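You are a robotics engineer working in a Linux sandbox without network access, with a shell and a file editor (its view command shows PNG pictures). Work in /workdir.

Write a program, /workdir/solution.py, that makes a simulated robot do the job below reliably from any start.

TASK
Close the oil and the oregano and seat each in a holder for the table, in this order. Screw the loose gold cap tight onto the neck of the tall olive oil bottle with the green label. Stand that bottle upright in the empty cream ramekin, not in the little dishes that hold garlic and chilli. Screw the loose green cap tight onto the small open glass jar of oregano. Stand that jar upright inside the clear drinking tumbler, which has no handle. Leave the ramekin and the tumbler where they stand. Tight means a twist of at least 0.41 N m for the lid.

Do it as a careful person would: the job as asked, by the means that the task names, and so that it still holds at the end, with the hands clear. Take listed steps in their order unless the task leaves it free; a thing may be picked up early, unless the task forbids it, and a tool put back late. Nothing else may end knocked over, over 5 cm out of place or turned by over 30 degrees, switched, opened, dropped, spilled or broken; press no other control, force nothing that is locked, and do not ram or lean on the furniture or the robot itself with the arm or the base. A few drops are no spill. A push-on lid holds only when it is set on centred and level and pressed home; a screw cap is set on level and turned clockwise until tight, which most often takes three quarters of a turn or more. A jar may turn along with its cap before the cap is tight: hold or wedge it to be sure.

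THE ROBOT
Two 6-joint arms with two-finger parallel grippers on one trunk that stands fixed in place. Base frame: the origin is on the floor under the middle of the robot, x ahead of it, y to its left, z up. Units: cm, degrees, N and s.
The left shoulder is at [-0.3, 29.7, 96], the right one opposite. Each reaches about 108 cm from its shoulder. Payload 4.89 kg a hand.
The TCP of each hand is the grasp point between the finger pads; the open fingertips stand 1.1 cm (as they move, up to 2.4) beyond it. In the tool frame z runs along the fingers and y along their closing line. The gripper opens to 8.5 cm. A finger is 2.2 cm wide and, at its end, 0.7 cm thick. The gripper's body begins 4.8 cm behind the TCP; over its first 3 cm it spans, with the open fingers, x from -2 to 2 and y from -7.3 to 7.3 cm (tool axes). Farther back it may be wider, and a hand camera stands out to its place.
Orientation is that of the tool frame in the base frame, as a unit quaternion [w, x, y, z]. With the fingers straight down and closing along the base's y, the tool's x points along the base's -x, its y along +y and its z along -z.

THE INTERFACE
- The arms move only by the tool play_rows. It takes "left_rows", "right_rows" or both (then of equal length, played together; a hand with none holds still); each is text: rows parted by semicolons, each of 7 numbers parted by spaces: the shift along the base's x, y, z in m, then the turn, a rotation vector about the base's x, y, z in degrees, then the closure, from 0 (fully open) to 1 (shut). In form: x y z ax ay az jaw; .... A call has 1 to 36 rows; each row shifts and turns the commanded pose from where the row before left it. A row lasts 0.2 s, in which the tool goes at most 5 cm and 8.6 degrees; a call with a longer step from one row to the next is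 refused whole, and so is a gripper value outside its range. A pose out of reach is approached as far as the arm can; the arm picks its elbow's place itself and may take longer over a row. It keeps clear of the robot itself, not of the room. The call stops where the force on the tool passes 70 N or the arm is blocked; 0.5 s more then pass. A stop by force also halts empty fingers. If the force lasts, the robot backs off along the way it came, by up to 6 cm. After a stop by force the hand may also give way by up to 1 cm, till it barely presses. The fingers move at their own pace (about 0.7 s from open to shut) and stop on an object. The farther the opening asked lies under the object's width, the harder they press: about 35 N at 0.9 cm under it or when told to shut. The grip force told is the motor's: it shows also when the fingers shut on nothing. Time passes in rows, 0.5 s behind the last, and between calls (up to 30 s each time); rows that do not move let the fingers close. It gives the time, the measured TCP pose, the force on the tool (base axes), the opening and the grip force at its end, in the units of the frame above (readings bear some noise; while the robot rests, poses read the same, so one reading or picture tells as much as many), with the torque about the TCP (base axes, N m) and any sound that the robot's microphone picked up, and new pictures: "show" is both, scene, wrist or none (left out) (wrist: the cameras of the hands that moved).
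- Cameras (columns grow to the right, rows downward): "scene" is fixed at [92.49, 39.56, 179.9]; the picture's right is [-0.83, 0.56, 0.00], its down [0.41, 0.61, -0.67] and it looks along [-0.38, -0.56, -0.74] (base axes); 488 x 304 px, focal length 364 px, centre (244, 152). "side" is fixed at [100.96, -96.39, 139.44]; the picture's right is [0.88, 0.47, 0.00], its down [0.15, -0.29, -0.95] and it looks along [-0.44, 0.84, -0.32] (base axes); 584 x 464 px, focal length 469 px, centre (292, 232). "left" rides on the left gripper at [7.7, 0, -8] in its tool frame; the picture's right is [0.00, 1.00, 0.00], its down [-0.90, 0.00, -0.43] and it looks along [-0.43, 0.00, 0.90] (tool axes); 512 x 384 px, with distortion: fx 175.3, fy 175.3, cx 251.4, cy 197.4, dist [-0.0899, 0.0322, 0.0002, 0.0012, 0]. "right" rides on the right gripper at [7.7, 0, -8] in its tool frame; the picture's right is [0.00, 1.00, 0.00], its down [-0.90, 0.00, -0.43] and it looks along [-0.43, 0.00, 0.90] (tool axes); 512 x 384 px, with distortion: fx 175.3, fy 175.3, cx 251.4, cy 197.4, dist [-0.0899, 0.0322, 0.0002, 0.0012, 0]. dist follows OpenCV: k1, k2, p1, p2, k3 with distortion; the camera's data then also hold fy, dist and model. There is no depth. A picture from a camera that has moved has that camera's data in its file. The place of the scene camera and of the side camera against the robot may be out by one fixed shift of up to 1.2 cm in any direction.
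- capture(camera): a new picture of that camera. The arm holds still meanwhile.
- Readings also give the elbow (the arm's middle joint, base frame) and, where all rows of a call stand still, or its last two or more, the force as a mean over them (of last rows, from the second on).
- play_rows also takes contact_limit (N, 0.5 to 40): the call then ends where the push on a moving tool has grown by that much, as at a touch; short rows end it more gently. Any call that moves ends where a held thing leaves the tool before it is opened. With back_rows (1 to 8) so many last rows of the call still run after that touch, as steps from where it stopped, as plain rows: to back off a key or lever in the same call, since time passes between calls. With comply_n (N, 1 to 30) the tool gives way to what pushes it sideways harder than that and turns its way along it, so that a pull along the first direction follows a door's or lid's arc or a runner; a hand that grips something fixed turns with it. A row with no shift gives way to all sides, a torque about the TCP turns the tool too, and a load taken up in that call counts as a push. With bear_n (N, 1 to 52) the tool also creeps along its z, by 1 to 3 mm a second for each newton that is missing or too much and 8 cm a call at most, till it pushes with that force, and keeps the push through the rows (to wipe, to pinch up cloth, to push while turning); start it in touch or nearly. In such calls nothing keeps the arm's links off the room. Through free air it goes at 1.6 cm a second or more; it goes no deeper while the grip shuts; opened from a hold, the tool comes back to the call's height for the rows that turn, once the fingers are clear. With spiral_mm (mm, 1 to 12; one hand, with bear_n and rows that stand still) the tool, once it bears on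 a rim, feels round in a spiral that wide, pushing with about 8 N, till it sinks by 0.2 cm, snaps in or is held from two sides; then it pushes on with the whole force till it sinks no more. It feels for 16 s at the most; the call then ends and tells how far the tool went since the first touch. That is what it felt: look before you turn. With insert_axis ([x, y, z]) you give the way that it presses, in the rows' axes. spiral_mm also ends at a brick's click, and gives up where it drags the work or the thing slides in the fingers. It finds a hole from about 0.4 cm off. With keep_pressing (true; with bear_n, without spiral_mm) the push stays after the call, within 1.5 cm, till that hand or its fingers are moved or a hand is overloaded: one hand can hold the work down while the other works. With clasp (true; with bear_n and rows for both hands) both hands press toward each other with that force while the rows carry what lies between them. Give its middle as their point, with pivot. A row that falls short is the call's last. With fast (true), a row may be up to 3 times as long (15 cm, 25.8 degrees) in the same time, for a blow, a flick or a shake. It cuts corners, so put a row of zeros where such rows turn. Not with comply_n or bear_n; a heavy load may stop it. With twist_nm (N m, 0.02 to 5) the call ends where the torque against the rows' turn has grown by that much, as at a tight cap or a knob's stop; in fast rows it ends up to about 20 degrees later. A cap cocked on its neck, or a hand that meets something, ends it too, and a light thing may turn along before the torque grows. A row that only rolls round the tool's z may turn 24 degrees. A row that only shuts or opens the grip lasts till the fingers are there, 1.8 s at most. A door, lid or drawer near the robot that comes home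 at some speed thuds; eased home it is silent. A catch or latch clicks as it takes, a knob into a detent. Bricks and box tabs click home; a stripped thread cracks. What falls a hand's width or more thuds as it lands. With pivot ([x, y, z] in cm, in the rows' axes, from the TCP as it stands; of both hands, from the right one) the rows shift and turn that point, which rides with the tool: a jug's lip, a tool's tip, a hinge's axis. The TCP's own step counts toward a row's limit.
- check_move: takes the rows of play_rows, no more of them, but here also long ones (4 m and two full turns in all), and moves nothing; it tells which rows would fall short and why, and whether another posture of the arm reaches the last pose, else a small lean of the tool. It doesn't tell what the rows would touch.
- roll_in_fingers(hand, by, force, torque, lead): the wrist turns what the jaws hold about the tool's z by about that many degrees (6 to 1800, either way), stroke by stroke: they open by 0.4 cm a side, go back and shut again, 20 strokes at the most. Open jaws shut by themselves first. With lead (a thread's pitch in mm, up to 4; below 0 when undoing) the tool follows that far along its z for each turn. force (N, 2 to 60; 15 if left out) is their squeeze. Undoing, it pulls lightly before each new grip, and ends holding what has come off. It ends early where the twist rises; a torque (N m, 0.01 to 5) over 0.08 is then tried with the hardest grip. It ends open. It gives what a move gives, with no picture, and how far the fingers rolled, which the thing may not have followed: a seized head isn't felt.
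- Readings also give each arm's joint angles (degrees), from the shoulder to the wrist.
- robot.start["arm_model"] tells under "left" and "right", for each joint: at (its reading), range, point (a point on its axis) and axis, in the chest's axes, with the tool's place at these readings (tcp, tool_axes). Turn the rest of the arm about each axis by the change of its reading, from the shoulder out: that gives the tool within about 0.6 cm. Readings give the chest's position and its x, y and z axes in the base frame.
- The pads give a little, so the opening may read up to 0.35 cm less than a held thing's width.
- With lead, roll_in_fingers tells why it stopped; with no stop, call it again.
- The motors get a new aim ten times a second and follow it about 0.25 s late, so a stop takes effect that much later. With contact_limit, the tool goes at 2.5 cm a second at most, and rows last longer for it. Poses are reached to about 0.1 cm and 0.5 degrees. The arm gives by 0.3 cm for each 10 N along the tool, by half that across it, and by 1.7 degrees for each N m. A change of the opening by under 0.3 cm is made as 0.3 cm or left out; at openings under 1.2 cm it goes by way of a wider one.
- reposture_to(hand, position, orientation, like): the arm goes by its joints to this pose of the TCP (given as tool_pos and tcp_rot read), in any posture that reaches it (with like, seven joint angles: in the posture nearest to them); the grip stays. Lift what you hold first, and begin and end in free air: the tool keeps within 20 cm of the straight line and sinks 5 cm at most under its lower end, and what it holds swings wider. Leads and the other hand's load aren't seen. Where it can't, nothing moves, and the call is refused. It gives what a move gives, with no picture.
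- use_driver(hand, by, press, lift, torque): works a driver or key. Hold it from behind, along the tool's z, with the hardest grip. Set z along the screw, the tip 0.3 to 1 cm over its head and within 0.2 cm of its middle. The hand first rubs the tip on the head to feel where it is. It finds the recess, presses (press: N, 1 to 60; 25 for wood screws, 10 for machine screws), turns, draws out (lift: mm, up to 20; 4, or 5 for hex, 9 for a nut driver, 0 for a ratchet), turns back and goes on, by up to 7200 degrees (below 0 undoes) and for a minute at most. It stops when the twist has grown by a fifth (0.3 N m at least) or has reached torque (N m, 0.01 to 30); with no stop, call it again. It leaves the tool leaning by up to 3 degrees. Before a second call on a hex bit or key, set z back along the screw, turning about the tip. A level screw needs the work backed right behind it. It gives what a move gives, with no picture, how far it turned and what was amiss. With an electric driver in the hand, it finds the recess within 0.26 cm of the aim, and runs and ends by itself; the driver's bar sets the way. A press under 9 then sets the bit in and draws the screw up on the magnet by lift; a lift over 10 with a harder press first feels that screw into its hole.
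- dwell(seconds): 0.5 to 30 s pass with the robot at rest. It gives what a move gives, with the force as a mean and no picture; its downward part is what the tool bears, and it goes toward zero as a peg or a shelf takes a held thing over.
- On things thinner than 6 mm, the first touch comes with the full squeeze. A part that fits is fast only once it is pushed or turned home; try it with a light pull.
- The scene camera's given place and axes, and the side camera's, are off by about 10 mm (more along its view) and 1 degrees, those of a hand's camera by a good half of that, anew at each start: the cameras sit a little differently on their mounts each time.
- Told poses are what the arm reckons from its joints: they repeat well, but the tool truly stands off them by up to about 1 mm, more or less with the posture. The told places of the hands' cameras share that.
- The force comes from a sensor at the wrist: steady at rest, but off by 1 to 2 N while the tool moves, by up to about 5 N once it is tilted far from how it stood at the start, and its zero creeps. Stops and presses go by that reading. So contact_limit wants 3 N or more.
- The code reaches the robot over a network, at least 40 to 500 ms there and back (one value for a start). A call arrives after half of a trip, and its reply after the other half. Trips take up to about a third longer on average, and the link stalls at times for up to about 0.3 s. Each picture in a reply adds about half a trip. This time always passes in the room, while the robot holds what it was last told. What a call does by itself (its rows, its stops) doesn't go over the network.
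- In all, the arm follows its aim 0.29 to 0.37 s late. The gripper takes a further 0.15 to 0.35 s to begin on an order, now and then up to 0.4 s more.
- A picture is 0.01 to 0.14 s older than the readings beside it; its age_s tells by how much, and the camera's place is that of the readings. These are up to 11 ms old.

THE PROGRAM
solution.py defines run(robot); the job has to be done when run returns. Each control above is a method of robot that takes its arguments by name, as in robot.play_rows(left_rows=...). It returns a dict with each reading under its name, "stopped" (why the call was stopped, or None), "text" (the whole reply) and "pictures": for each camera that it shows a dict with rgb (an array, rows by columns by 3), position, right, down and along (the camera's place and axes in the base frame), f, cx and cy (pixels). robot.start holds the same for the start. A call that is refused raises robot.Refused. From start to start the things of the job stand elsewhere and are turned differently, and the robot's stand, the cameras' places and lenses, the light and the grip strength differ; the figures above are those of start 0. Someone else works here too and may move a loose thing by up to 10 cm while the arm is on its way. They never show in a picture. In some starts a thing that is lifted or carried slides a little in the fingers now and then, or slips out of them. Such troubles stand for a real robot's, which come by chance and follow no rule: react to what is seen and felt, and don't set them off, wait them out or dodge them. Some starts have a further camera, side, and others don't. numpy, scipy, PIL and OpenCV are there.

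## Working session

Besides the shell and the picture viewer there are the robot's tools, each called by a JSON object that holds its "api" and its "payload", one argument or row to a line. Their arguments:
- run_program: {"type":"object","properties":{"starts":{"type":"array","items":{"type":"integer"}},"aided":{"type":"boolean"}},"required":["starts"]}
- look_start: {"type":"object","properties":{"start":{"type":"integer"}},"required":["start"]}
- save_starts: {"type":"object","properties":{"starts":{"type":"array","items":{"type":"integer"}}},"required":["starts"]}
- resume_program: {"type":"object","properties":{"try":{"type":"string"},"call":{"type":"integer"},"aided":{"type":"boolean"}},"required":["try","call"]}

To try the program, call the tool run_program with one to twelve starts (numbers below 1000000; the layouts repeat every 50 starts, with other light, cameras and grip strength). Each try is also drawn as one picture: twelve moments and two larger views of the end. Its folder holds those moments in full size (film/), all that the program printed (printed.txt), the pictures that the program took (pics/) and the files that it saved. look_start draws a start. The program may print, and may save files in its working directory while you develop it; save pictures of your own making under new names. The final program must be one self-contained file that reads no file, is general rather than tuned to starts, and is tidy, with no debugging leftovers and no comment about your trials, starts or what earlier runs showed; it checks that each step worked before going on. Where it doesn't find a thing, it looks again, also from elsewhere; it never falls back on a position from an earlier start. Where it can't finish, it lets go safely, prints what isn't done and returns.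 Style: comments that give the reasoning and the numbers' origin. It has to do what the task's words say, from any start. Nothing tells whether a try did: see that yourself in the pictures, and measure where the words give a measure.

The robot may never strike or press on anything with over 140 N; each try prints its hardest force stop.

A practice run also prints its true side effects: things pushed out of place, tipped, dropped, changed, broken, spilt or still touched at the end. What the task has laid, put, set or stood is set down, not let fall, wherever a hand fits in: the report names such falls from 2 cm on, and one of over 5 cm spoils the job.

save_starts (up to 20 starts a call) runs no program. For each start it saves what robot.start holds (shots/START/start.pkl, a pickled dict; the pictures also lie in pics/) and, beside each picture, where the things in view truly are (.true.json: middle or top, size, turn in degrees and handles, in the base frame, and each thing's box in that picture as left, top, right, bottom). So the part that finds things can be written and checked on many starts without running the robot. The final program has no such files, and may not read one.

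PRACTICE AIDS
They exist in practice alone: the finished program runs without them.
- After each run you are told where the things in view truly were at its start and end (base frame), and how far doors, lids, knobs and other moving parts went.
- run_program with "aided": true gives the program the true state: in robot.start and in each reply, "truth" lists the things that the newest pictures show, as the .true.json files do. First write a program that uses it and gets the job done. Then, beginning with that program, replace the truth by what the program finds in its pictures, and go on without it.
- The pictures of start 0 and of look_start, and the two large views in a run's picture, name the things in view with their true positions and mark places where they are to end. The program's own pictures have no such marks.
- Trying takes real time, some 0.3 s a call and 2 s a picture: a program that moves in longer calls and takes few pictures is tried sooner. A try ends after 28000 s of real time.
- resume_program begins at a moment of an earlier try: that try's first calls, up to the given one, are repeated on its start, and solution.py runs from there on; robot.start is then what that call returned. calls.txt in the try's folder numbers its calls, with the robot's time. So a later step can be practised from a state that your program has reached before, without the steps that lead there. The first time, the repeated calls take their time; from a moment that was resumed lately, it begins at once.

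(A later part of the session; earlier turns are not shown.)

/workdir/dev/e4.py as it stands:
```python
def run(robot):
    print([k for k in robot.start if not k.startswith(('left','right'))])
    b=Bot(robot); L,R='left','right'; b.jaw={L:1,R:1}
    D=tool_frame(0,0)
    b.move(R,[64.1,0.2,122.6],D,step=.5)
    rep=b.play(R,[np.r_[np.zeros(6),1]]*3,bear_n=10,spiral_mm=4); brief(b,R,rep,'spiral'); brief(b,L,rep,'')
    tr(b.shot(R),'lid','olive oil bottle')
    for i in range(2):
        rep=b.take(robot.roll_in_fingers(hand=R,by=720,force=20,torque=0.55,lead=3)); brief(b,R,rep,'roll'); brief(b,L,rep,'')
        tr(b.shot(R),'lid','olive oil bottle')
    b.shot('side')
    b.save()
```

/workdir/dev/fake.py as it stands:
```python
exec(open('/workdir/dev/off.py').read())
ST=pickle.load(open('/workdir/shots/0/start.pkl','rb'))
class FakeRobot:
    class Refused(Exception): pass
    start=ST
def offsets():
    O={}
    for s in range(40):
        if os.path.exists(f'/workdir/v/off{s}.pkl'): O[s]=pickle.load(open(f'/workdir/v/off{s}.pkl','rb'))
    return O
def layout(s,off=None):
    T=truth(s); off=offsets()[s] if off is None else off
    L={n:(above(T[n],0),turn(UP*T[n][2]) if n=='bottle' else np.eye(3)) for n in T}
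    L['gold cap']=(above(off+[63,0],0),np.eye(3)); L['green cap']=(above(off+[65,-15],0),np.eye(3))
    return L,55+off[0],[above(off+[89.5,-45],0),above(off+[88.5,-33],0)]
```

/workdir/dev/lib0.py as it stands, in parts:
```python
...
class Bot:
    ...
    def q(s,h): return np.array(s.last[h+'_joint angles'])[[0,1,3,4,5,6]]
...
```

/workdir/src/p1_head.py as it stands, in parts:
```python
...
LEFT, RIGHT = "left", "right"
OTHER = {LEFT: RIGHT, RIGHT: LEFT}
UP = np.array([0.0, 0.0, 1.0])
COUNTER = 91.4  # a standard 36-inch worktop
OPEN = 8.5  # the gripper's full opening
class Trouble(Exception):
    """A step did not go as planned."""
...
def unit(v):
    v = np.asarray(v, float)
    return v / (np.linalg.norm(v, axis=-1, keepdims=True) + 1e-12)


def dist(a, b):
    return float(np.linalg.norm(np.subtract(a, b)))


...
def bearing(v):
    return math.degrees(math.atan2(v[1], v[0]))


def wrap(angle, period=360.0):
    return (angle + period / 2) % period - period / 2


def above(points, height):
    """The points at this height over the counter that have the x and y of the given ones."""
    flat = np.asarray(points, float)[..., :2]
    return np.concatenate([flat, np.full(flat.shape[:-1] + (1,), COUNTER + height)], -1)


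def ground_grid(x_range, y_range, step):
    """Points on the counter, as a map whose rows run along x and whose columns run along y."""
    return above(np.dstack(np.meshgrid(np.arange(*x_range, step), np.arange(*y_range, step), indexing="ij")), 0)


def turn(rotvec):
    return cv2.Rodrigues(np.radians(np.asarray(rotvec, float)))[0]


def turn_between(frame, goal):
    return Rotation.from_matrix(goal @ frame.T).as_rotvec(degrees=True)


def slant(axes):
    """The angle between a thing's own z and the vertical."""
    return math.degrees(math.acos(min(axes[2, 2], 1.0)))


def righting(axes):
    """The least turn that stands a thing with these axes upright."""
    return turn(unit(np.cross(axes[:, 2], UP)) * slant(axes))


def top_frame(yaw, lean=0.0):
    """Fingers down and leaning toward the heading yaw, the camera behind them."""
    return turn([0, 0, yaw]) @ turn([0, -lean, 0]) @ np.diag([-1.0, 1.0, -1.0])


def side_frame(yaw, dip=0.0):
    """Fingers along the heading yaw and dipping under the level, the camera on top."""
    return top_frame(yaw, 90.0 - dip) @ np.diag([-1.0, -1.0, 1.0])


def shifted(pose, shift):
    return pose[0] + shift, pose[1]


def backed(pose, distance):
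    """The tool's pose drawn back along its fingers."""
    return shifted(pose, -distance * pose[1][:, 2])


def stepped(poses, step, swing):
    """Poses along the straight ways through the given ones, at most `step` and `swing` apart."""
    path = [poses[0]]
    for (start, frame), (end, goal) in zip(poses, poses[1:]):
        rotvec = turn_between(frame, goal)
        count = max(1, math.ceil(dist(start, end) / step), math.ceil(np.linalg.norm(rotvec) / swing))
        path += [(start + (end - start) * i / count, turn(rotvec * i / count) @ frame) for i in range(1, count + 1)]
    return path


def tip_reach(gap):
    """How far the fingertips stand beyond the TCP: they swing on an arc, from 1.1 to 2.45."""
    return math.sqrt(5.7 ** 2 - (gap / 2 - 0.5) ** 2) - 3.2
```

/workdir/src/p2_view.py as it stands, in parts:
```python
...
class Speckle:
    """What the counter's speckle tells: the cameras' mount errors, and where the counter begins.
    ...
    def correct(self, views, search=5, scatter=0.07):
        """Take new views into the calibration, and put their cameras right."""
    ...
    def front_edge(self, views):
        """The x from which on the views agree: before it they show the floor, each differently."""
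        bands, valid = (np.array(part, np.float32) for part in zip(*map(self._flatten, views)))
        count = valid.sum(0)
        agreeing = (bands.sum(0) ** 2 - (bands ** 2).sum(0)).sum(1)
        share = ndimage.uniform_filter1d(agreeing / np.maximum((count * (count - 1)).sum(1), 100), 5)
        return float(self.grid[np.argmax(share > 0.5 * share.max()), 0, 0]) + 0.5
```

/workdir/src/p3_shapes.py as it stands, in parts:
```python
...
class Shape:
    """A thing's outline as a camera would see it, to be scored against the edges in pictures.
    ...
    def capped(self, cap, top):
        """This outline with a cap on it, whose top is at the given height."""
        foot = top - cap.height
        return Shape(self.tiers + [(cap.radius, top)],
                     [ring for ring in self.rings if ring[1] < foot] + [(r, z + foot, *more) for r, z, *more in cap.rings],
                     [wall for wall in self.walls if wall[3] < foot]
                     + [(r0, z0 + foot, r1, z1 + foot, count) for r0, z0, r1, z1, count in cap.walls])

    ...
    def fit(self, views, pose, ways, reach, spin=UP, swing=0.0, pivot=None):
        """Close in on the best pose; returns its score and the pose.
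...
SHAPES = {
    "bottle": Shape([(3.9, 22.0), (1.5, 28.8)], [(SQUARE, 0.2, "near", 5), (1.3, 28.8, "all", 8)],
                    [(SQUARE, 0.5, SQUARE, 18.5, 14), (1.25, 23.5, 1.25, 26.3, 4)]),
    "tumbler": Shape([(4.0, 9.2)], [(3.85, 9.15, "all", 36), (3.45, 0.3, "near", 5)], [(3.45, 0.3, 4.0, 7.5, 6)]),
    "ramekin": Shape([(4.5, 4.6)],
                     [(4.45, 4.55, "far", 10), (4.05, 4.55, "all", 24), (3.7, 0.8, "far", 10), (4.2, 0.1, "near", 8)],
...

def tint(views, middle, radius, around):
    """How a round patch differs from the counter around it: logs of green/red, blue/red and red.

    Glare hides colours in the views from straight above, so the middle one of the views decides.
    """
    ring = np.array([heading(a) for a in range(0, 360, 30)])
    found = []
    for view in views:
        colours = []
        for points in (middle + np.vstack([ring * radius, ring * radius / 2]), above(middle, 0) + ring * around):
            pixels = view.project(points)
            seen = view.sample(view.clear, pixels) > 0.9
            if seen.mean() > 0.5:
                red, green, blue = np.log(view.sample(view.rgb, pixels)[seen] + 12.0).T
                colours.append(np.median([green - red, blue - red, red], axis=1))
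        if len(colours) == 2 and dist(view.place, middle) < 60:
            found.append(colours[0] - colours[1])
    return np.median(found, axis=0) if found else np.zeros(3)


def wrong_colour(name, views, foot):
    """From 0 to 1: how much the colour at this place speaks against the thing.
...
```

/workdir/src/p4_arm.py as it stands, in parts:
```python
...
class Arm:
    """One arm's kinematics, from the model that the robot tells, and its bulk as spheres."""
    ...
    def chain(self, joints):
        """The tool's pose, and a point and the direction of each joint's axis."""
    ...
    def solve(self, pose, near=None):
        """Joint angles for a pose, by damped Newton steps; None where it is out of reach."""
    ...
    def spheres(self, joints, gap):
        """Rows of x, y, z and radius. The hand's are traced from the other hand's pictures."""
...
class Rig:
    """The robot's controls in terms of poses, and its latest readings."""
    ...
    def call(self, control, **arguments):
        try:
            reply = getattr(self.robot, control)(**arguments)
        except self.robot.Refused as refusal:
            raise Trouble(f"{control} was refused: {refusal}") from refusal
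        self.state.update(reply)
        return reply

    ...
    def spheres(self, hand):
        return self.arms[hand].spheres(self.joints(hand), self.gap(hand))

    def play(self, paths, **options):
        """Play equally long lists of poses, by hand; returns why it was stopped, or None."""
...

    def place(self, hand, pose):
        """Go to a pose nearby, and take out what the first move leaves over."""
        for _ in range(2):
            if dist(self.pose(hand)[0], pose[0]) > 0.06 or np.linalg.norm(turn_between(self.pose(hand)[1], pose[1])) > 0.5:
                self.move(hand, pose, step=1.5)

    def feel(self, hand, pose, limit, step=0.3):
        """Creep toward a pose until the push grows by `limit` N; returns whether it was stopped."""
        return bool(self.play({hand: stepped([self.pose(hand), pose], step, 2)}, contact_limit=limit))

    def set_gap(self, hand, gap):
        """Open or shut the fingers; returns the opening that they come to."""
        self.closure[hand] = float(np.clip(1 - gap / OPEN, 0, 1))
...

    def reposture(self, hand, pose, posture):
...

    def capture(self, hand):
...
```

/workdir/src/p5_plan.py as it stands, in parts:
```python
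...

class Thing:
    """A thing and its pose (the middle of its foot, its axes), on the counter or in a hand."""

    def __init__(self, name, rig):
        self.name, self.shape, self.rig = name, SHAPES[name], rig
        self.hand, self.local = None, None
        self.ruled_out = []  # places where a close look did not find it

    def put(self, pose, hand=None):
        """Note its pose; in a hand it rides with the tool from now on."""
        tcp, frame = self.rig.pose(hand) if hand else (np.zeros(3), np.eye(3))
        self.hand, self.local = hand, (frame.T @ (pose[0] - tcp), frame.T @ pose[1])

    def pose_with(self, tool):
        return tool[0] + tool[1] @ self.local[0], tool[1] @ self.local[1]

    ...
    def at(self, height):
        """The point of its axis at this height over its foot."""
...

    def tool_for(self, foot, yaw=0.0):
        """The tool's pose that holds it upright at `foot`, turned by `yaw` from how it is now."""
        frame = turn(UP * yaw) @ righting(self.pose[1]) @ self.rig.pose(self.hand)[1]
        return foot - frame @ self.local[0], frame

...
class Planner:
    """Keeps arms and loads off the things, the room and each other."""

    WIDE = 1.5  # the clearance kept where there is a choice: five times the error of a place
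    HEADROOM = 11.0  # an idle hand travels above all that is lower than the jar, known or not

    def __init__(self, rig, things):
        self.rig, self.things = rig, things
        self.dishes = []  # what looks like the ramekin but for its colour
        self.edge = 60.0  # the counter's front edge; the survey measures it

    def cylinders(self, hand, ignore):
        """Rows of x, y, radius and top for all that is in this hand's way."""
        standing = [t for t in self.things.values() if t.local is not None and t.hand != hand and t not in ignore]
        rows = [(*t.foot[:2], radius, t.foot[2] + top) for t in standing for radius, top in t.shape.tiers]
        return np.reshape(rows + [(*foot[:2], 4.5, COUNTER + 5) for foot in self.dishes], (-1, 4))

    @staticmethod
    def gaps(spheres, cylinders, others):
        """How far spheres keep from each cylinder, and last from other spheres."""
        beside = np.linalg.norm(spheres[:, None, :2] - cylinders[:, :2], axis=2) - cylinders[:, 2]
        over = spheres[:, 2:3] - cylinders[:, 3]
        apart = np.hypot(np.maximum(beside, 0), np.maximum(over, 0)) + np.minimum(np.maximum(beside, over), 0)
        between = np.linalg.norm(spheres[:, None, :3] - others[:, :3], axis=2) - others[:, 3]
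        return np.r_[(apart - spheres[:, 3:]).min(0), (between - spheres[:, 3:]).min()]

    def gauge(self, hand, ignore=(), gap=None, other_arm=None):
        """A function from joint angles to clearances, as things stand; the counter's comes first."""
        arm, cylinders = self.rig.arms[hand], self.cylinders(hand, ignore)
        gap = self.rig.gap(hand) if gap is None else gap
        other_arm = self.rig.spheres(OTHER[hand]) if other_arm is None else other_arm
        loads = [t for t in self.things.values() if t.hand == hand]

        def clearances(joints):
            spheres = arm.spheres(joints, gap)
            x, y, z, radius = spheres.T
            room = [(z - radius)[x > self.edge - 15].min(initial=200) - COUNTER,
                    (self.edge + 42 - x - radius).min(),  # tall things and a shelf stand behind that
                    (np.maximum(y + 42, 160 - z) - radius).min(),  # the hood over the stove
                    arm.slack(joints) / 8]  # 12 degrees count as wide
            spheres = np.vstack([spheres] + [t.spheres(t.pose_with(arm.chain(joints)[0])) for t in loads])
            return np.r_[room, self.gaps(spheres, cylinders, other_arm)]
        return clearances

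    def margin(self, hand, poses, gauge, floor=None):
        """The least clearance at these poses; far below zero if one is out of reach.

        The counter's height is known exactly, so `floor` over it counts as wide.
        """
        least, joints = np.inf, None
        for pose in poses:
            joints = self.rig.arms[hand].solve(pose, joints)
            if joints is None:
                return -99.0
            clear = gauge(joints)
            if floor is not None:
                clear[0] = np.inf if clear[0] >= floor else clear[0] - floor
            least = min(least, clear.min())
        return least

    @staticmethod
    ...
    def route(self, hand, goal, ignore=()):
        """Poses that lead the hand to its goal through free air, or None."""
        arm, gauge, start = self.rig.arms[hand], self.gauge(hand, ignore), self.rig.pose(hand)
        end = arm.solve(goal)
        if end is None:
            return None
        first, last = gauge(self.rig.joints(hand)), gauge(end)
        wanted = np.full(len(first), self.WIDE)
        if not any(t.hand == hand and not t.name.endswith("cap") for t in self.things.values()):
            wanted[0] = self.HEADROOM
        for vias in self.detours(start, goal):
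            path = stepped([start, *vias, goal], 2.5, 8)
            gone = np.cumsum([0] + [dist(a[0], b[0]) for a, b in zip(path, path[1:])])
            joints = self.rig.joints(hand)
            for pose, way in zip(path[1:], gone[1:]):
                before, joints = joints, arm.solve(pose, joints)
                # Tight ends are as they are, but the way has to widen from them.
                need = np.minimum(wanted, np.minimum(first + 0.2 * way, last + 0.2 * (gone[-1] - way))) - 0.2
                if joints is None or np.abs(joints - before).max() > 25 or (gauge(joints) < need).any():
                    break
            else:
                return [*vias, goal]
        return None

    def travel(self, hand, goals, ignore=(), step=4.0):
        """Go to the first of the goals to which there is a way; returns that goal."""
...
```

```bash
cd /workdir; python3 - <<'E'
s=open('/workdir/src/p5_plan.py').read()
s=s.replace('''class Thing:
    """A thing and its pose (the middle of its foot, its axes), on the counter or in a hand."""

    def __init__(self, name, rig):
        self.name, self.shape, self.rig = name, SHAPES[name], rig
        self.hand, self.local = None, None
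''','''WIDE = 1.5  # the clearance kept where there is a choice: five times the error of a place
TIGHT = 0.4  # the least clearance that will do for a slow, straight approach
LANE = 9.0  # the length of that approach: it starts clear of the widest thing

# How a hand takes a thing: the height at which it grips, how far beyond the TCP that point
# lies, and the thing's width there. The bottle is held over its middle, so that it hangs, and
# with the hand above the low things. The jar is held as low as the hand's cable box allows,
# or from above by its neck. On a cap the fingertips stay 0.2 above its lower edge.
GRIPS = {
    "bottle": {LEFT: (15.5, 0.0, 6.1)},
    "jar": {LEFT: (6.3, 0.4, 4.3), RIGHT: (9.3, 1.3, 3.3)},
    "gold cap": {RIGHT: (1.1, 1.5, 3.25)},
    "green cap": {RIGHT: (1.1, 1.5, 3.9)},
}


def roomy(options, margin):
    """The options with a wide margin, in their order; then the tight ones, the best first."""
    tight = []
    for option in options:
        room = margin(option)
        if room >= WIDE:
            yield option
        elif room >= TIGHT:
            tight.append((room, option))
    yield from (option for _, option in sorted(tight, key=lambda entry: -entry[0]))


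def best_margin(options, margin):
    """The margin of the roomiest option; more than wide is not looked for."""
    best = -99.0
    for option in options:
        best = max(best, margin(option))
        if best >= WIDE:
            break
    return best


class Thing:
    """A thing and its pose (the middle of its foot, its axes), on the counter or in a hand."""

    def __init__(self, name, rig):
        self.name, self.rig = name, rig
        self.shape, self.grips = SHAPES[name], GRIPS.get(name)
        self.hand, self.local = None, None
        self.loose = True  # not yet in its holder, and as a holder still empty
''')
s=s.replace('''    WIDE = 1.5  # the clearance kept where there is a choice: five times the error of a place
    HEADROOM''','''    HEADROOM''').replace('self.WIDE','WIDE')
s=s.replace('''    def margin(self, hand, poses, gauge, floor=None):
        """The least clearance at these poses; far below zero if one is out of reach.

        The counter's height is known exactly, so `floor` over it counts as wide.
        """
        least, joints = np.inf, None
        for pose in poses:
            joints = self.rig.arms[hand].solve(pose, joints)
            if joints is None:
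                return -99.0
            clear = gauge(joints)
            if floor is not None:
                clear[0] = np.inf if clear[0] >= floor else clear[0] - floor
            least = min(least, clear.min())
        return least
''','''    def margin(self, hand, poses, gauge, floor=0.0):
        """The least clearance at these poses; far below zero if one is out of reach.

        The counter's height is known exactly, so it only has to be cleared by `floor`.
        """
        least, joints = np.inf, None
        for pose in poses:
            joints = self.rig.arms[hand].solve(pose, joints)
            if joints is None:
                return -99.0
            height, *clear = gauge(joints)
            least = min(least, *clear) if height >= floor else -99.0
            if least < TIGHT:
                break
        return least

    def grasps(self, thing, hand):
        """Tool poses that grip a standing thing, the plainest first."""
        height, depth, _ = thing.grips[hand]
        radial = bearing(thing.foot - self.rig.arms[hand].base)
        if hand == LEFT:
            # The left wrist is freest when the fingers point a little outward of the arm. The
            # bottle is taken by its flat faces. A slight dip lifts the hand's rear off the counter.
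            first = bearing(thing.pose[1][:, 0]) if thing.shape.square else 0
            yaws = sorted(wrap(first + np.arange(0, 360, 90 if thing.shape.square else 10)), key=lambda a: abs(a - radial - 15))
            frames = [(side_frame(yaw, dip), 0) for dip in (4, 20)[:1 + thing.shape.square] for yaw in yaws if -90 < yaw < 70]
        else:
            # A lean reaches farther, or gets round a neighbour; it lowers a corner of the fingertips.
            frames = [(top_frame(radial + yaw, lean), 0.017 * abs(lean)) for lean in (0, 12, 24, -12, -24, 36)
                      for yaw in sorted(range(-140, 141, 20), key=abs)]
        return [(thing.at(height + rise) - depth * frame[:, 2], frame) for frame, rise in frames]

    def lane(self, thing, hand, ignore=(), other_arm=None):
        """A function that gives the margin of the open hand's straight way to a grip on the thing."""
        gauge = self.gauge(hand, [thing, *ignore], thing.opening(hand), other_arm)
        return lambda pose: self.margin(hand, [backed(pose, LANE * share) for share in (0, 0.5, 1)], gauge)

    def spots(self, thing):
        """Free places for the thing on the counter's front strip, the nearest first."""
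        grid = ground_grid((self.edge + thing.shape.radius + 1.5, self.edge + 24), (-40, 30), 1.5).reshape(-1, 3)
        others = self.cylinders(None, [thing])
        free = (np.linalg.norm(grid[:, None, :2] - others[:, :2], axis=2) - others[:, 2]).min(1) - thing.shape.radius
        cost = np.linalg.norm(grid - thing.foot, axis=1) - 6 * np.minimum(free, 4)
        return [grid[i] for i in np.argsort(cost) if free[i] > WIDE]
''')
s=s.replace('''        standing = [t for t in self.things.values() if t.local is not None and t.hand != hand and t not in ignore]
''','''        standing = [t for t in self.things.values() if t.local and t not in ignore and not (hand and t.hand == hand)]
''')
s=s.replace('''    def tool_for(self''','''    def opening(self, hand):
        """The gap with which a hand comes to it: 1.2 to spare on either side."""
        return min(self.grips[hand][2] + 2.4, OPEN)

    def tool_for(self''')
open('/workdir/src/p5_plan.py','w').write(s)
E
cat > src/p6_eyes.py <<'E'


# ---------------------------------------------------------------- finding things

FLAT = np.eye(3)[:2]  # the ways in which a standing thing can be elsewhere
REST = {LEFT: (np.array([52.0, 42.0, 132.0]), side_frame(15, 25)), RIGHT: (np.array([46.0, -36.0, 126.0]), top_frame(0))}


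class Eyes:
    """Finds the things with the hand cameras and keeps their poses up to date."""

    # Position, yaw and lean for the left hand, mirrored for the right: higher than the bottle,
    # and so that each part of the counter is seen from several sides.
    SURVEY = [((46, 15, 126), -10, 35), ((64, 15, 126), -35, 15), ((70, 24, 126), 0, 5),
              ((66, 32, 125), 50, 8), ((64, 45, 125), -60, 15), ((47, 45, 123), 10, 40)]
    SURE = 0.42  # true outlines score 0.5 to 0.8 from near by, chance ones up to 0.3
    ASTRAY = 13.0  # how far from its place a thing is sought that someone may have moved

    def __init__(self, rig, planner, things):
        self.rig, self.planner, self.things = rig, planner, things
        self.speckle, self.rounds = Speckle(), 0

    def look(self, hand):
        view = self.rig.capture(hand)
        self.speckle.correct([view])
        return view

    def candidates(self, thing, views, grid, taken):
        """The likeliest poses on a grid, the best first: merit, score of the outline alone, pose."""
        shape, feet = thing.shape, grid.reshape(-1, 3)
        for foot, radius in taken:
            feet = feet[np.linalg.norm(feet[:, :2] - foot[:2], axis=1) > radius + shape.radius - 2]
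        turns = [turn(UP * yaw) for yaw in ((0, 30, 60) if shape.square else (0,))]
        scores = np.array([shape.score(views, feet, axes, 1.4) for axes in turns])
        best, found = scores.max(0), []
        # A small, plain outline has many chance rivals, which only the colour rules out.
        for _ in range(12 if thing.name.endswith("cap") else 4):
            i = best.argmax()
            score, pose = shape.fit(views, (feet[i], turns[scores[:, i].argmax()]), FLAT, 0.6, swing=20 * shape.square)
            found.append((score - 0.4 * wrong_colour(thing.name, views, pose[0]), score, pose))
            best[np.linalg.norm(feet - feet[i], axis=1) < 3] = -1
        return sorted(found, key=lambda entry: -entry[0])

    def _sweep(self):
        """Pictures of the whole counter from both hands; each round stands a little elsewhere."""
        rig, views = self.rig, []
        if rig.joints(LEFT)[4] < 0:
            rig.reposture(LEFT, (np.array([44.0, 40.0, 132.0]), top_frame(0)), Arm.ABOVE)
        change = (0, 1, -1)[self.rounds % 3]
        self.rounds += 1
        for (x, y, z), yaw, lean in self.SURVEY:
            goals = {hand: (np.array([x - 3.0 * abs(change), side * y, z]), top_frame(side * yaw + 15 * change, lean))
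                     for hand, side in ((LEFT, 1), (RIGHT, -1))}
            rig.move_both(goals)
            views += [rig.capture(LEFT), rig.capture(RIGHT)]
        rig.move_both({LEFT: (np.array([44.0, 40.0, 132.0]), top_frame(0)), RIGHT: REST[RIGHT]})
        rig.reposture(LEFT, REST[LEFT], Arm.SIDE)
        return views

    def survey(self):
        """Find all loose things anew. Both hands are empty and high when it starts."""
        views = self._sweep()
        self.speckle.start(views)
        edge = self.planner.edge = self.speckle.front_edge(views)
        grid = ground_grid((edge, edge + 40), (-62, 62), 0.5)
        taken = [(t.foot, t.shape.radius) for t in self.things.values() if not t.loose]
        doubtful = []
        # The things with the clearest outlines come first, and their places are then taken.
        for thing in [t for t in self.things.values() if t.loose]:
            found = self.candidates(thing, views, grid, taken + [(foot, 2.5) for foot in thing.ruled_out])
            thing.put(found[0][2])
            taken.append((thing.foot, thing.shape.radius))
            if thing.name == "ramekin":
                self.planner.dishes = [pose[0] for _, score, pose in found[1:] if score > 0.45 and dist(pose[0], thing.foot) > 9]
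            if found[0][0] < 0.5 or found[0][0] - found[1][0] < 0.1:
                doubtful.append(thing)
        for thing in doubtful:
            self.locate(thing, LEFT if thing.shape.square else RIGHT)
        if doubtful:
            self.rest(LEFT)
            self.rest(RIGHT)

    def rest(self, hand):
        if dist(self.rig.pose(hand)[0], REST[hand][0]) > 1:
            self.planner.travel(hand, [REST[hand]])

    def viewpoints(self, hand, target, subjects, aside, near):
        """Poses that look at a point, from `aside` of the arm's own direction and from `near` on."""
        planner = self.planner
        yaw = bearing(target - self.rig.arms[hand].base) + aside
        frame, tilts = (side_frame, (15, 30, 45)) if hand == LEFT else (top_frame, (15, 30, 45, 60, 0))
        options = sorted(itertools.product((0, 5, 10, 17, 25), (0, -20, 20, -40, 40, -70, 70), range(len(tilts))),
                         key=lambda o: o[0] + abs(o[1]) / 4 + 2 * o[2])
        gauge = planner.gauge(hand)
        cylinders, other_arm = planner.cylinders(hand, subjects), self.rig.spheres(OTHER[hand])

        def margin(pose):
            camera = pose[0] + pose[1] @ [7.7, 0, -8]
            sight = np.c_[np.linspace(camera, target + 3 * unit(camera - target), 12), np.linspace(0, 1.5, 12)]
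            room = planner.margin(hand, [pose], gauge, planner.HEADROOM) - 1
            # A view that is partly blocked is a last resort.
            return room if planner.gaps(sight, cylinders, other_arm).min() > 0 else min(room, 1.0)
        return roomy((backed((target, frame(yaw + turned, tilts[tilt])), near + farther)
                      for farther, turned, tilt in options), margin)

    def look_at(self, hand, target, subjects, asides=(-35, 35), near=14.0):
        views = []
        for aside in asides:
            self.planner.travel(hand, self.viewpoints(hand, target, subjects, aside, near))
            views.append(self.look(hand))
        return views

    def seek(self, thing, views):
        """Look for a loose thing round its last place; returns how far off it is, or None."""
        x, y, _ = thing.foot
        grid = ground_grid((x - self.ASTRAY, x + self.ASTRAY), (y - self.ASTRAY, y + self.ASTRAY), 0.35)
        taken = [(t.foot, t.shape.radius) for t in self.things.values() if t is not thing and not t.hand]
        merit, _, pose = self.candidates(thing, views, grid, taken)[0]
        if merit < self.SURE:
            return None
        off = dist(pose[0], thing.foot)
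        thing.put(pose)
        return off

    def locate(self, thing, hand):
        """Look closely at a standing thing, from more sides if need be, and follow it if it has moved."""
        for asides in ((-35, 35), (0, -70, 70), (-20, 20)):
            views = self.look_at(hand, thing.at(thing.shape.height / 2), [thing], asides)
            off = self.seek(thing, views)
            if off is not None and off < 5:
                return views
        thing.ruled_out = thing.ruled_out[-1:] + [thing.foot]
        raise Trouble(f"the {thing.name} is not where it was seen")

    def confirm(self, thing, views):
        """Whether the views show a standing thing at its place; if so, the place is refined."""
        score, pose = thing.shape.fit(views, thing.pose, FLAT, 0.6, swing=10 * thing.shape.square)
        if thing.shape.score(views[-1:], *pose)[0] < 0.75 * self.SURE:
            return False
        thing.put(pose, thing.hand)
        return True

    def in_hand(self, thing, views):
        """Measure how a thing lies in the fingers: it can slide along the pads and pivot between them."""
        height, _, _ = thing.grips[thing.hand]
        frame = self.rig.pose(thing.hand)[1]
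        score, pose = thing.shape.fit(views, thing.pose, frame.T[[0, 2]], 1.4, frame[:, 1], 16, thing.at(height))
        if score < 0.6 * self.SURE:
            raise Trouble(f"the {thing.name} cannot be made out in the hand")
        thing.put(pose, thing.hand)
E
cat > src/p7_job.py <<'E'


# ---------------------------------------------------------------- the job

class Job:
    """The four steps, each of which can be taken up again after trouble."""

    LIFT = 1.8  # things are carried just over the counter, and over a cutting board
    TWIST = 0.55  # N m: a third more than the 0.41 asked for, as the wrist's reading is off by 0.05
    SEATED, HOME = 0.7, 0.4  # a cap's top over the mouth: as it rests on the thread, and when tight

    def __init__(self, robot):
        self.rig = Rig(robot)
        self.things = {name: Thing(name, self.rig) for name in SHAPES}
        self.planner = Planner(self.rig, self.things)
        self.eyes = Eyes(self.rig, self.planner, self.things)

    # ------------------------------------------------------------ taking and leaving

    def take(self, thing, hand, goal=None):
        """Grip a standing thing, in a way that also lets the hand hold it at `goal`."""
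        rig, eyes = self.rig, self.eyes
        rig.set_gap(hand, thing.opening(hand))
        for _ in range(3):
            views = eyes.locate(thing, hand)
            lane, seen_at = self.planner.lane(thing, hand), thing.foot
            margin = lane if goal is None else self.both_ends(thing, hand, lane, goal)
            start = self.planner.travel(hand, (backed(g, LANE) for g in roomy(self.planner.grasps(thing, hand), margin)))
            if eyes.confirm(thing, views + [eyes.look(hand)]):
                break
        else:
            raise Trouble(f"the {thing.name} does not stay at its place")
        start = shifted(start, thing.foot - seen_at)
        rig.place(hand, start)
        if rig.feel(hand, backed(start, -LANE), 6, step=0.5):
            rig.move(hand, start, step=1.5)
            raise Trouble(f"the {hand} hand met something on its way to the {thing.name}")
        rig.place(hand, backed(start, -LANE))
        self.grip(thing, hand)

    def both_ends(self, thing, hand, lane, goal):
        """A margin for grasps that also counts the room at the goal, where any yaw will do."""
        there = self.planner.lane(thing, hand, [t for t in self.things.values() if dist(t.foot[:2], goal[:2]) < 1])
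        by_lean = {}

        def margin(grasp):
            lean = round(grasp[1][2, 0], 2)
            if lean not in by_lean:
                turns = (turn(UP * yaw) for yaw in sorted(range(-180, 180, 20), key=abs))
                by_lean[lean] = best_margin(((goal + t @ (grasp[0] - thing.foot), t @ grasp[1]) for t in turns), there)
            return by_lean[lean] if by_lean[lean] < TIGHT else min(by_lean[lean], lane(grasp))
        return margin

    def grip(self, thing, hand):
        """Shut the fingers on the thing, check its width and see where it stands between them."""
        gap = self.rig.set_gap(hand, 0)
        tcp, frame = self.rig.pose(hand)
        foot, axes = thing.pose
        if abs(gap - thing.grips[hand][2]) > 0.35:
            self.release(thing, hand)
            raise Trouble(f"the fingers closed to {gap:.1f} cm on the {thing.name}")
        # The pads push it to the middle, and turn the bottle's faces to their own.
        closing = unit(frame[:, 1] * [1, 1, 0])
        pose = foot + closing * (closing @ (tcp - foot)), turn(UP * bearing(closing))
        _, pose = thing.shape.fit([self.eyes.look(hand)], pose, [np.cross(closing, UP)], 0.6)
        thing.put(pose, hand)

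    def release(self, thing, hand):
        """Open the fingers and draw them straight back."""
        foot, axes = thing.pose
        thing.put((foot, righting(axes) @ axes))
        self.rig.set_gap(hand, thing.opening(hand))
        self.rig.move(hand, backed(self.rig.pose(hand), LANE), step=1.5)

    def check_hold(self, thing):
        if self.rig.gap(thing.hand) < thing.grips[thing.hand][2] - 0.6:
            raise Trouble(f"the {thing.name} has slipped out")

    def carry(self, thing, foot, height, into=None):
        """Bring a held thing upright to `height` over the place `foot`, where it is to be let go."""
        rig, hand = self.rig, thing.hand
        if thing.foot[2] < COUNTER + self.LIFT:
            rig.move(hand, shifted(rig.pose(hand), UP * (COUNTER + self.LIFT - thing.foot[2])), step=0.6)
            self.check_hold(thing)
        gauge = self.planner.gauge(hand, [into], thing.opening(hand))

        def margin(pose):
            return self.planner.margin(hand, [pose, shifted(pose, UP * height), backed(pose, LANE)], gauge)
        options = (thing.tool_for(foot, yaw) for yaw in sorted(range(-180, 180, 10), key=abs))
        self.planner.travel(hand, (shifted(pose, UP * height) for pose in roomy(options, margin)), step=2.5)
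        self.check_hold(thing)

    def lower(self, thing, foot, limit=4):
        """Let a held thing down toward `foot` till it touches; returns how high over it that was."""
        self.rig.place(thing.hand, thing.tool_for(np.r_[foot[:2], thing.foot[2]]))
        touched = self.rig.feel(thing.hand, thing.tool_for(foot - 1.5 * UP), limit)
        self.check_hold(thing)
        if not touched:
            raise Trouble(f"the {thing.name} met no support")
        return thing.foot[2] - foot[2]

    def set_down(self, thing, foot):
        """Carry a held thing to a place on the counter and leave it there."""
        hand = thing.hand
        self.carry(thing, foot, self.LIFT)
        self.eyes.in_hand(thing, [self.eyes.look(hand)])
        if self.lower(thing, foot) > 1.2:
            raise Trouble(f"the {thing.name} met something above the counter")
        thing.put((above(thing.foot, 0), thing.pose[1]), hand)
        self.release(thing, hand)

    # ------------------------------------------------------------ closing

    def screwing_poses(self, vessel):
        """Upright tool poses on the cap of a vessel, those nearest the hand's present yaw first."""
        now = bearing(-self.rig.pose(RIGHT)[1][:, 0])
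        tcp = vessel.at(SHAPES[vessel.name].height + self.SEATED + 0.6)
        return [(tcp, top_frame(now + yaw)) for yaw in sorted(range(-180, 180, 15), key=abs)]

    def screwing_margin(self, vessel, other_arm=None):
        """A margin for those poses: the wrist swings 35 degrees either way, and the cap comes from above."""
        gauge = self.planner.gauge(RIGHT, [vessel], 5.5, other_arm)
        return lambda pose: self.planner.margin(
            RIGHT, [shifted(pose, 3 * UP)] + [(pose[0], turn(UP * a) @ pose[1]) for a in (0, -35, 35)], gauge)

    def working_room(self, vessel, cap, foot):
        """The margin with which both hands could close the vessel if it stood at `foot`."""
        planner, arms, stood = self.planner, self.rig.arms, vessel.pose
        away = {hand: arms[hand].spheres(arms[hand].solve(REST[hand]), OPEN) for hand in arms}
        # A vessel that is brought there can be turned to suit.
        vessel.put(stood if dist(foot, stood[0]) < 0.1 else (foot, turn(UP * (bearing(foot - arms[LEFT].base) + 15))))
        try:
            if arms[RIGHT].solve((self.screwing_poses(vessel)[0][0] + 3 * UP, top_frame(20))) is None:
                return -99.0
            lane = planner.lane(vessel, LEFT, [cap], away[RIGHT])
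            hold = next(roomy(planner.grasps(vessel, LEFT), lane), None)
            if hold is None:
                return -99.0
            holder = arms[LEFT].spheres(arms[LEFT].solve(hold), vessel.grips[LEFT][2])
            room = min(lane(hold), best_margin(self.screwing_poses(vessel), self.screwing_margin(vessel, holder)))
            if room < TIGHT:
                return room
            return min(room, best_margin(planner.grasps(cap, RIGHT), planner.lane(cap, RIGHT, [], away[LEFT])))
        finally:
            vessel.put(stood)

    def bring(self, vessel, cap):
        """See that the vessel stands where both hands have room to work on it."""
        if self.working_room(vessel, cap, vessel.foot) >= 1.0:
            return
        spot = next(roomy(self.planner.spots(vessel), lambda foot: self.working_room(vessel, cap, foot)), None)
        if spot is None:
            raise Trouble(f"there is no room to work on the {vessel.name}")
        hand = RIGHT if RIGHT in vessel.grips else LEFT
        self.take(vessel, hand, spot)
        if hand == LEFT:
            self.planner.travel(hand, [shifted(self.rig.pose(hand), UP * self.LIFT)], step=0.6)
            yaw = bearing(spot - self.rig.arms[LEFT].base) + 15 - bearing(self.rig.pose(LEFT)[1][:, 2])
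            self.planner.travel(hand, [vessel.tool_for(spot + UP * self.LIFT, yaw + a) for a in (0, 15, -15)], step=2.5)
        self.set_down(vessel, spot)
        if hand == LEFT:
            self.eyes.rest(LEFT)

    def wait_aside(self, cap, vessel):
        """Take the cap out of the way by which the left hand comes to the vessel."""
        rig, planner, arm = self.rig, self.planner, self.rig.arms[LEFT]
        rig.move(RIGHT, backed(rig.pose(RIGHT), LANE + 2), step=1.5)
        self.check_hold(cap)
        holder = [arm.solve(backed(grasp, back)) for grasp in planner.grasps(vessel, LEFT)[:3] for back in (0, LANE, 16)]
        holder = np.vstack([rig.spheres(LEFT)] + [arm.spheres(joints, OPEN) for joints in holder if joints is not None])
        gauge = planner.gauge(RIGHT, other_arm=holder)
        places = sorted((above([planner.edge + x, vessel.foot[1] - y], z) for x in (6, 12, 18) for y in (14, 20, 26) for z in (16, 24, 32)),
                        key=lambda p: dist(p, rig.pose(RIGHT)[0]))
        planner.travel(RIGHT, roomy(((p, top_frame(30, 10)) for p in places), lambda pose: planner.margin(RIGHT, [pose], gauge) - 2), step=2.5)
        self.check_hold(cap)

    def seat(self, cap, vessel):
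        """Set the held cap on the mouth of the held vessel, and leave it there with the hand open."""
        rig, eyes = self.rig, self.eyes
        height = vessel.shape.height
        seat = height + self.SEATED - cap.shape.height
        views = [eyes.look(LEFT)] + eyes.look_at(RIGHT, vessel.at(height), [vessel], near=9.0)
        _, pose = MOUTHS[vessel.name].fit(views, vessel.pose, FLAT, 0.6)
        vessel.put(pose, LEFT)
        for _ in range(3):
            self.carry(cap, vessel.at(seat), 3.0, vessel)
            eyes.in_hand(cap, [eyes.look(RIGHT)])
            high = self.lower(cap, vessel.at(seat), 5)
            if high > 0.6:
                # It rests on the rim, 1.3 too high: feel round for the way down.
                rig.play({RIGHT: [rig.pose(RIGHT)] * 4}, bear_n=10, spiral_mm=4, insert_axis=[0, 0, -1])
                high = cap.foot[2] - vessel.at(seat)[2]
            if high <= 0.6:
                break
            rig.move(RIGHT, shifted(rig.pose(RIGHT), 2 * UP), step=0.6)
        else:
            raise Trouble(f"the {cap.name} does not go onto the {vessel.name}")
        rig.set_gap(RIGHT, cap.grips[RIGHT][2] + 1.6)
        del self.things[cap.name]
        cap.put((vessel.at(seat), np.eye(3)))
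        vessel.shape = vessel.shape.capped(cap.shape, height + self.HOME)
        if RIGHT in vessel.grips:
            vessel.grips = {**vessel.grips, RIGHT: (height + self.HOME - 0.7, *cap.grips[RIGHT][1:])}

    def tighten(self, cap, vessel):
        """Screw the seated cap tight while the left hand holds the vessel."""
        rig = self.rig
        pose = next(roomy(self.screwing_poses(vessel), self.screwing_margin(vessel)), None)
        if pose is None:
            raise Trouble(f"there is no room to turn the {cap.name}")
        if dist(rig.pose(RIGHT)[0], pose[0]) > 1.5 or np.linalg.norm(turn_between(rig.pose(RIGHT)[1], pose[1])) > 4:
            rig.move(RIGHT, backed(rig.pose(RIGHT), 3.5), step=1.5)
            self.planner.travel(RIGHT, [shifted(pose, 3 * UP)], step=2.5)
        rig.place(RIGHT, pose)
        rolled = 0.0
        for _ in range(3):
            reply = rig.call("roll_in_fingers", hand=RIGHT, by=540, force=20, torque=self.TWIST, lead=3)
            rolled += reply["fingers rolled"]
            if "torque" in (reply["stopped"] or ""):
                break
        else:
            raise Trouble(f"the {cap.name} does not come tight")
        rig.closure[RIGHT] = 1 - rig.gap(RIGHT) / OPEN
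        self.eyes.look(RIGHT)
        rig.move(RIGHT, shifted(rig.pose(RIGHT), 3 * UP), step=1.5)

    def close(self, vessel, cap):
        if cap.name in self.things:
            self.bring(vessel, cap)
            self.take(cap, RIGHT, vessel.at(vessel.shape.height))
            self.wait_aside(cap, vessel)
            self.take(vessel, LEFT)
            self.seat(cap, vessel)
        else:
            self.take(vessel, LEFT)
        self.tighten(cap, vessel)

    # ------------------------------------------------------------ standing in the holders

    def stand_bottle(self, bottle, ramekin):
        rig, eyes = self.rig, self.eyes
        floor, hover = 0.8, 6.3
        eyes.rest(RIGHT)
        if not bottle.hand:
            self.take(bottle, LEFT, above(ramekin.foot, floor))
        self.carry(bottle, above(ramekin.foot, floor), hover - floor, ramekin)
        for attempt in range(6):
            views = eyes.look_at(RIGHT, above(ramekin.foot, 8), [bottle, ramekin], (-30, 30), 18.0)
            eyes.in_hand(bottle, views + [eyes.look(LEFT)])
            off = eyes.seek(ramekin, views)
            if off is None:
                raise Trouble("the ramekin is not where it was seen")
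            if off > 1.5:
                eyes.rest(RIGHT)
                self.carry(bottle, above(ramekin.foot, floor), hover - floor, ramekin)
                continue
            if self.lower(bottle, above(ramekin.foot, floor)) < 1.2:
                break
            rig.move(LEFT, bottle.tool_for(above(ramekin.foot, hover)), step=0.6)
        else:
            raise Trouble("the bottle does not go into the ramekin")
        eyes.rest(RIGHT)
        self.release(bottle, LEFT)
        bottle.loose = ramekin.loose = False
        eyes.look(LEFT)
        eyes.rest(LEFT)

    def stand_jar(self, jar, tumbler):
        rig, eyes = self.rig, self.eyes
        floor, hover = 1.3, 11.0
        if jar.hand == LEFT:
            self.release(jar, LEFT)
            eyes.rest(LEFT)
        eyes.locate(tumbler, RIGHT)
        self.take(jar, RIGHT, above(tumbler.foot, floor))
        for attempt in range(4):
            self.carry(jar, above(tumbler.foot, floor), hover - floor, tumbler)
            views = [eyes.look(RIGHT)]
            eyes.in_hand(jar, views)
            off = eyes.seek(tumbler, views)
            if off is None:
                raise Trouble("the tumbler is not where it was seen")
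            if off > 1.5:
                continue
            if self.lower(jar, above(tumbler.foot, floor)) < 1.2:
                break
            rig.move(RIGHT, jar.tool_for(above(tumbler.foot, hover)), step=0.6)
        else:
            raise Trouble("the jar does not go into the tumbler")
        self.release(jar, RIGHT)
        jar.loose = tumbler.loose = False
        eyes.look(RIGHT)
        eyes.rest(RIGHT)

    # ------------------------------------------------------------ the whole

    def let_go(self):
        """Set down whatever the hands hold, and take them clear."""
        for hand in (RIGHT, LEFT):
            for thing in [t for t in self.things.values() if t.hand == hand]:
                if self.rig.gap(hand) < thing.grips[hand][2] - 0.6:
                    thing.put((above(thing.foot, 0), np.eye(3)))
                    self.rig.set_gap(hand, thing.opening(hand))
                elif thing.foot[2] < COUNTER + 0.5:
                    self.release(thing, hand)
                else:
                    self.set_down(thing, self.planner.spots(thing)[0])
            self.eyes.rest(hand)

    def do(self):
        bottle, jar, ramekin, tumbler, gold, green = (
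            self.things[name] for name in ("bottle", "jar", "ramekin", "tumbler", "gold cap", "green cap"))
        steps = [("screwing the gold cap onto the bottle", lambda: self.close(bottle, gold)),
                 ("standing the bottle in the ramekin", lambda: self.stand_bottle(bottle, ramekin)),
                 ("screwing the green cap onto the jar", lambda: self.close(jar, green)),
                 ("standing the jar in the tumbler", lambda: self.stand_jar(jar, tumbler))]
        for _ in range(3):
            try:
                self.let_go() if self.eyes.rounds else None
                self.eyes.survey()
                while steps:
                    steps[0][1]()
                    steps.pop(0)
                print("Done: both are closed and stand in their holders.")
                return
            except Trouble as trouble:
                print(f"Trouble in {steps[0][0]}: {trouble}.")
        print("Not done:", "; ".join(name for name, _ in steps))


def run(robot):
    Job(robot).do()
E
python3 - <<'E'
s=open('/workdir/src/p4_arm.py').read()
s=s.replace('''    def place(self, hand, pose):''','''    def move_both(self, goals):
        """Both hands straight to their goals, in the same rows."""
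        rows = max(len(stepped([self.pose(hand), goal], 4.5, 8)) for hand, goal in goals.items())
        paths = {hand: [between(self.pose(hand), goal, min(i / (rows - 1), 1)) for i in range(rows + 2)]
                 for hand, goal in goals.items()}
        stopped = self.play(paths)
        if stopped:
            raise Trouble(f"the hands were stopped: {stopped}")

    def place(self, hand, pose):''')
open('/workdir/src/p4_arm.py','w').write(s)
s=open('/workdir/src/p1_head.py').read()
i=s.index('def stepped'); j=s.index('def tip_reach')
s=s[:i]+'''def between(start, goal, share):
    return start[0] + (goal[0] - start[0]) * share, turn(turn_between(start[1], goal[1]) * share) @ start[1]


def stepped(poses, step, swing):
    """Poses along the straight ways through the given ones, at most `step` and `swing` apart."""
    path = [poses[0]]
    for start, goal in zip(poses, poses[1:]):
        count = max(dist(start[0], goal[0]) / step, np.linalg.norm(turn_between(start[1], goal[1])) / swing, 1)
        path += [between(start, goal, share) for share in np.linspace(0, 1, math.ceil(count) + 1)[1:]]
    return path


'''+s[j:]
s=s.replace('''    return Rotation.from_matrix(goal @ frame.T).as_rotvec(degrees=True)''','''    return np.degrees(cv2.Rodrigues(goal @ frame.T)[0].ravel())''')
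open('/workdir/src/p1_head.py','w').write(s)
s=open('/workdir/src/p3_shapes.py').read()
s=s.replace('''

def tint(''','''# The necks alone, for setting a cap on to within 0.1.
MOUTHS = {
    "bottle": Shape([(1.5, 28.8)], [(1.3, 28.8, "all", 16)], [(1.25, 23.5, 1.25, 26.3, 4)]),
    "jar": Shape([(1.8, 10.0)], [(1.6, 10.0, "far", 8), (1.55, 10.0, "near", 8)], [(2.1, 5.0, 2.1, 7.5, 3), (1.8, 8.4, 1.7, 9.8, 2)]),
}


def tint(''')
open('/workdir/src/p3_shapes.py','w').write(s)
E
cat >> dev/fake.py <<'E'
class Sim:
    """kinematic stand-in: poses follow the rows; fingers stop on known widths"""
    class Refused(Exception): pass
    def __init__(s):
        s.start=dict(ST); s.arms={h:Arm(ST,h) for h in (LEFT,RIGHT)}; s.q={h:s.arms[h].zero.copy() for h in s.arms}
        s.pose={h:s.arms[h].chain(s.q[h])[0] for h in s.arms}; s.gap={LEFT:8.5,RIGHT:8.5}; s.t=0;s.n=0;s.pics=0;s.job=None;s.start.update(s.rep())
    def rep(s,stopped=None,**k):
        r={'stopped':stopped,**k}; s.n+=1
        for h in s.arms:
            x,y,z,w=Rotation.from_matrix(s.pose[h][1]).as_quat()
            r.update({h+'_tool_pos':s.pose[h][0],h+'_tcp_rot':[w,x,y,z],h+'_joint angles':np.insert(s.q[h],2,0),h+'_finger_gap':s.gap[h],h+'_force':[0,0,0],h+'_wrist_torque':[0,0,0],h+'_gripper_force':0})
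        return r
    def play_rows(s,contact_limit=None,**k):
        for h in s.arms:
            if h+'_rows' not in k: continue
            rows=np.array([[float(v) for v in r.split()] for r in k[h+'_rows'].split(';')]); assert len(rows)<=36
            s.t+=.2*len(rows)+.5
            held=[t for t in s.job.things.values() if t.hand==h]
            for r in rows:
                assert np.linalg.norm(r[:3])<=.05 and np.linalg.norm(r[3:6])<=8.6,r
                p=(s.pose[h][0]+100*r[:3],turn(r[3:6])@s.pose[h][1]); q=s.arms[h].solve(p,s.q[h])
                if q is None: return s.rep('out of reach')
                s.pose[h],s.q[h]=p,q; s.gap[h]=8.5*(1-r[6])
                for t in s.job.things.values():
                    if t.grips and h in t.grips and t.local and (t.hand==h or dist(t.at(t.grips[h][0]),p[0])<2.5): s.gap[h]=max(s.gap[h],t.grips[h][2])
                if contact_limit and held:
                    f=held[0].pose_with(p)[0]; z=0
                    for t in s.job.things.values():
                        if t is not held[0] and dist(t.foot[:2],f[:2])<.5: z={'ramekin':.8,'tumbler':1.3,'bottle':27.5,'jar':8.9}[t.name]
                    if r[2]<0 and f[2]<COUNTER+z+.15 or r[2]>0: return s.rep('touch')
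        return s.rep()
    def reposture_to(s,hand,position,orientation,like):
        s.q[hand]=np.array(like)[Arm.JOINTS]; s.pose[hand]=s.arms[hand].chain(s.q[hand])[0]; return s.rep()
    def roll_in_fingers(s,**k): return s.rep('torque',**{'fingers rolled':260})
def simulate(L,edge,D,verbose=False):
    sim=Sim(); job=Job(sim); sim.job=job; E=job.eyes
    def look(h): sim.pics+=1
    job.rig.capture=look;E.look=look
    def survey():
        E._sweep(); job.planner.edge=edge; job.planner.dishes=D
        for n,t in job.things.items():
            if t.local is None: t.put(L[n])
    E.survey=survey;E.seek=lambda t,v:0.;E.confirm=lambda t,v:True;E.in_hand=lambda t,v:None
    Shape.fit=lambda s,views,pose,*a,**k:(1,pose)
    if verbose:
        mv=job.rig.move
        def move(h,*poses,**k): print('   ',h,[(p[0].round(0).tolist(),round(bearing(p[1][:,2] if h==LEFT else -p[1][:,0])),round(slant(-p[1]))) for p in poses]); return mv(h,*poses,**k)
        job.rig.move=move
    job.do(); return sim
E
cat > dev/t6.py <<'E'
exec(open('/workdir/dev/fake.py').read())
for s in ([int(a) for a in sys.argv[1:]] or offsets()):
    t=time.time(); print(s,end=' '); sim=simulate(*layout(s),len(sys.argv)==2); print(f'    calls {sim.n} pics {sim.pics} t {sim.t:.0f} cpu {time.time()-t:.0f}',flush=True)
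E
python3 dev/t6.py 0
```

```text
0     left [([67.0, 15.0, 109.0], -42, 75)]
    left [([64.0, 4.0, 109.0], 8, 75)]
    left [([68.0, 6.0, 108.0], 1, 86)]
    left [([77.0, 6.0, 109.0], 1, 86)]
    left [([82.0, -13.0, 109.0], -19, 86), ([76.0, -19.0, 109.0], -25, 86), ([75.0, -21.0, 109.0], -27, 86)]
    left [([75.0, -21.0, 109.0], -27, 86)]
Trouble in screwing the gold cap onto the bottle: there is no free way for the left hand.
    left [([75.0, -21.0, 109.0], -27, 86)]
Trouble in screwing the gold cap onto the bottle: there is no free way for the left hand.
    left [([75.0, -21.0, 109.0], -27, 86)]
Trouble in screwing the gold cap onto the bottle: there is no free way for the left hand.
Not done: screwing the gold cap onto the bottle; standing the bottle in the ramekin; screwing the green cap onto the jar; standing the jar in the tumbler
    calls 20 pics 16 t 54 cpu 2
```

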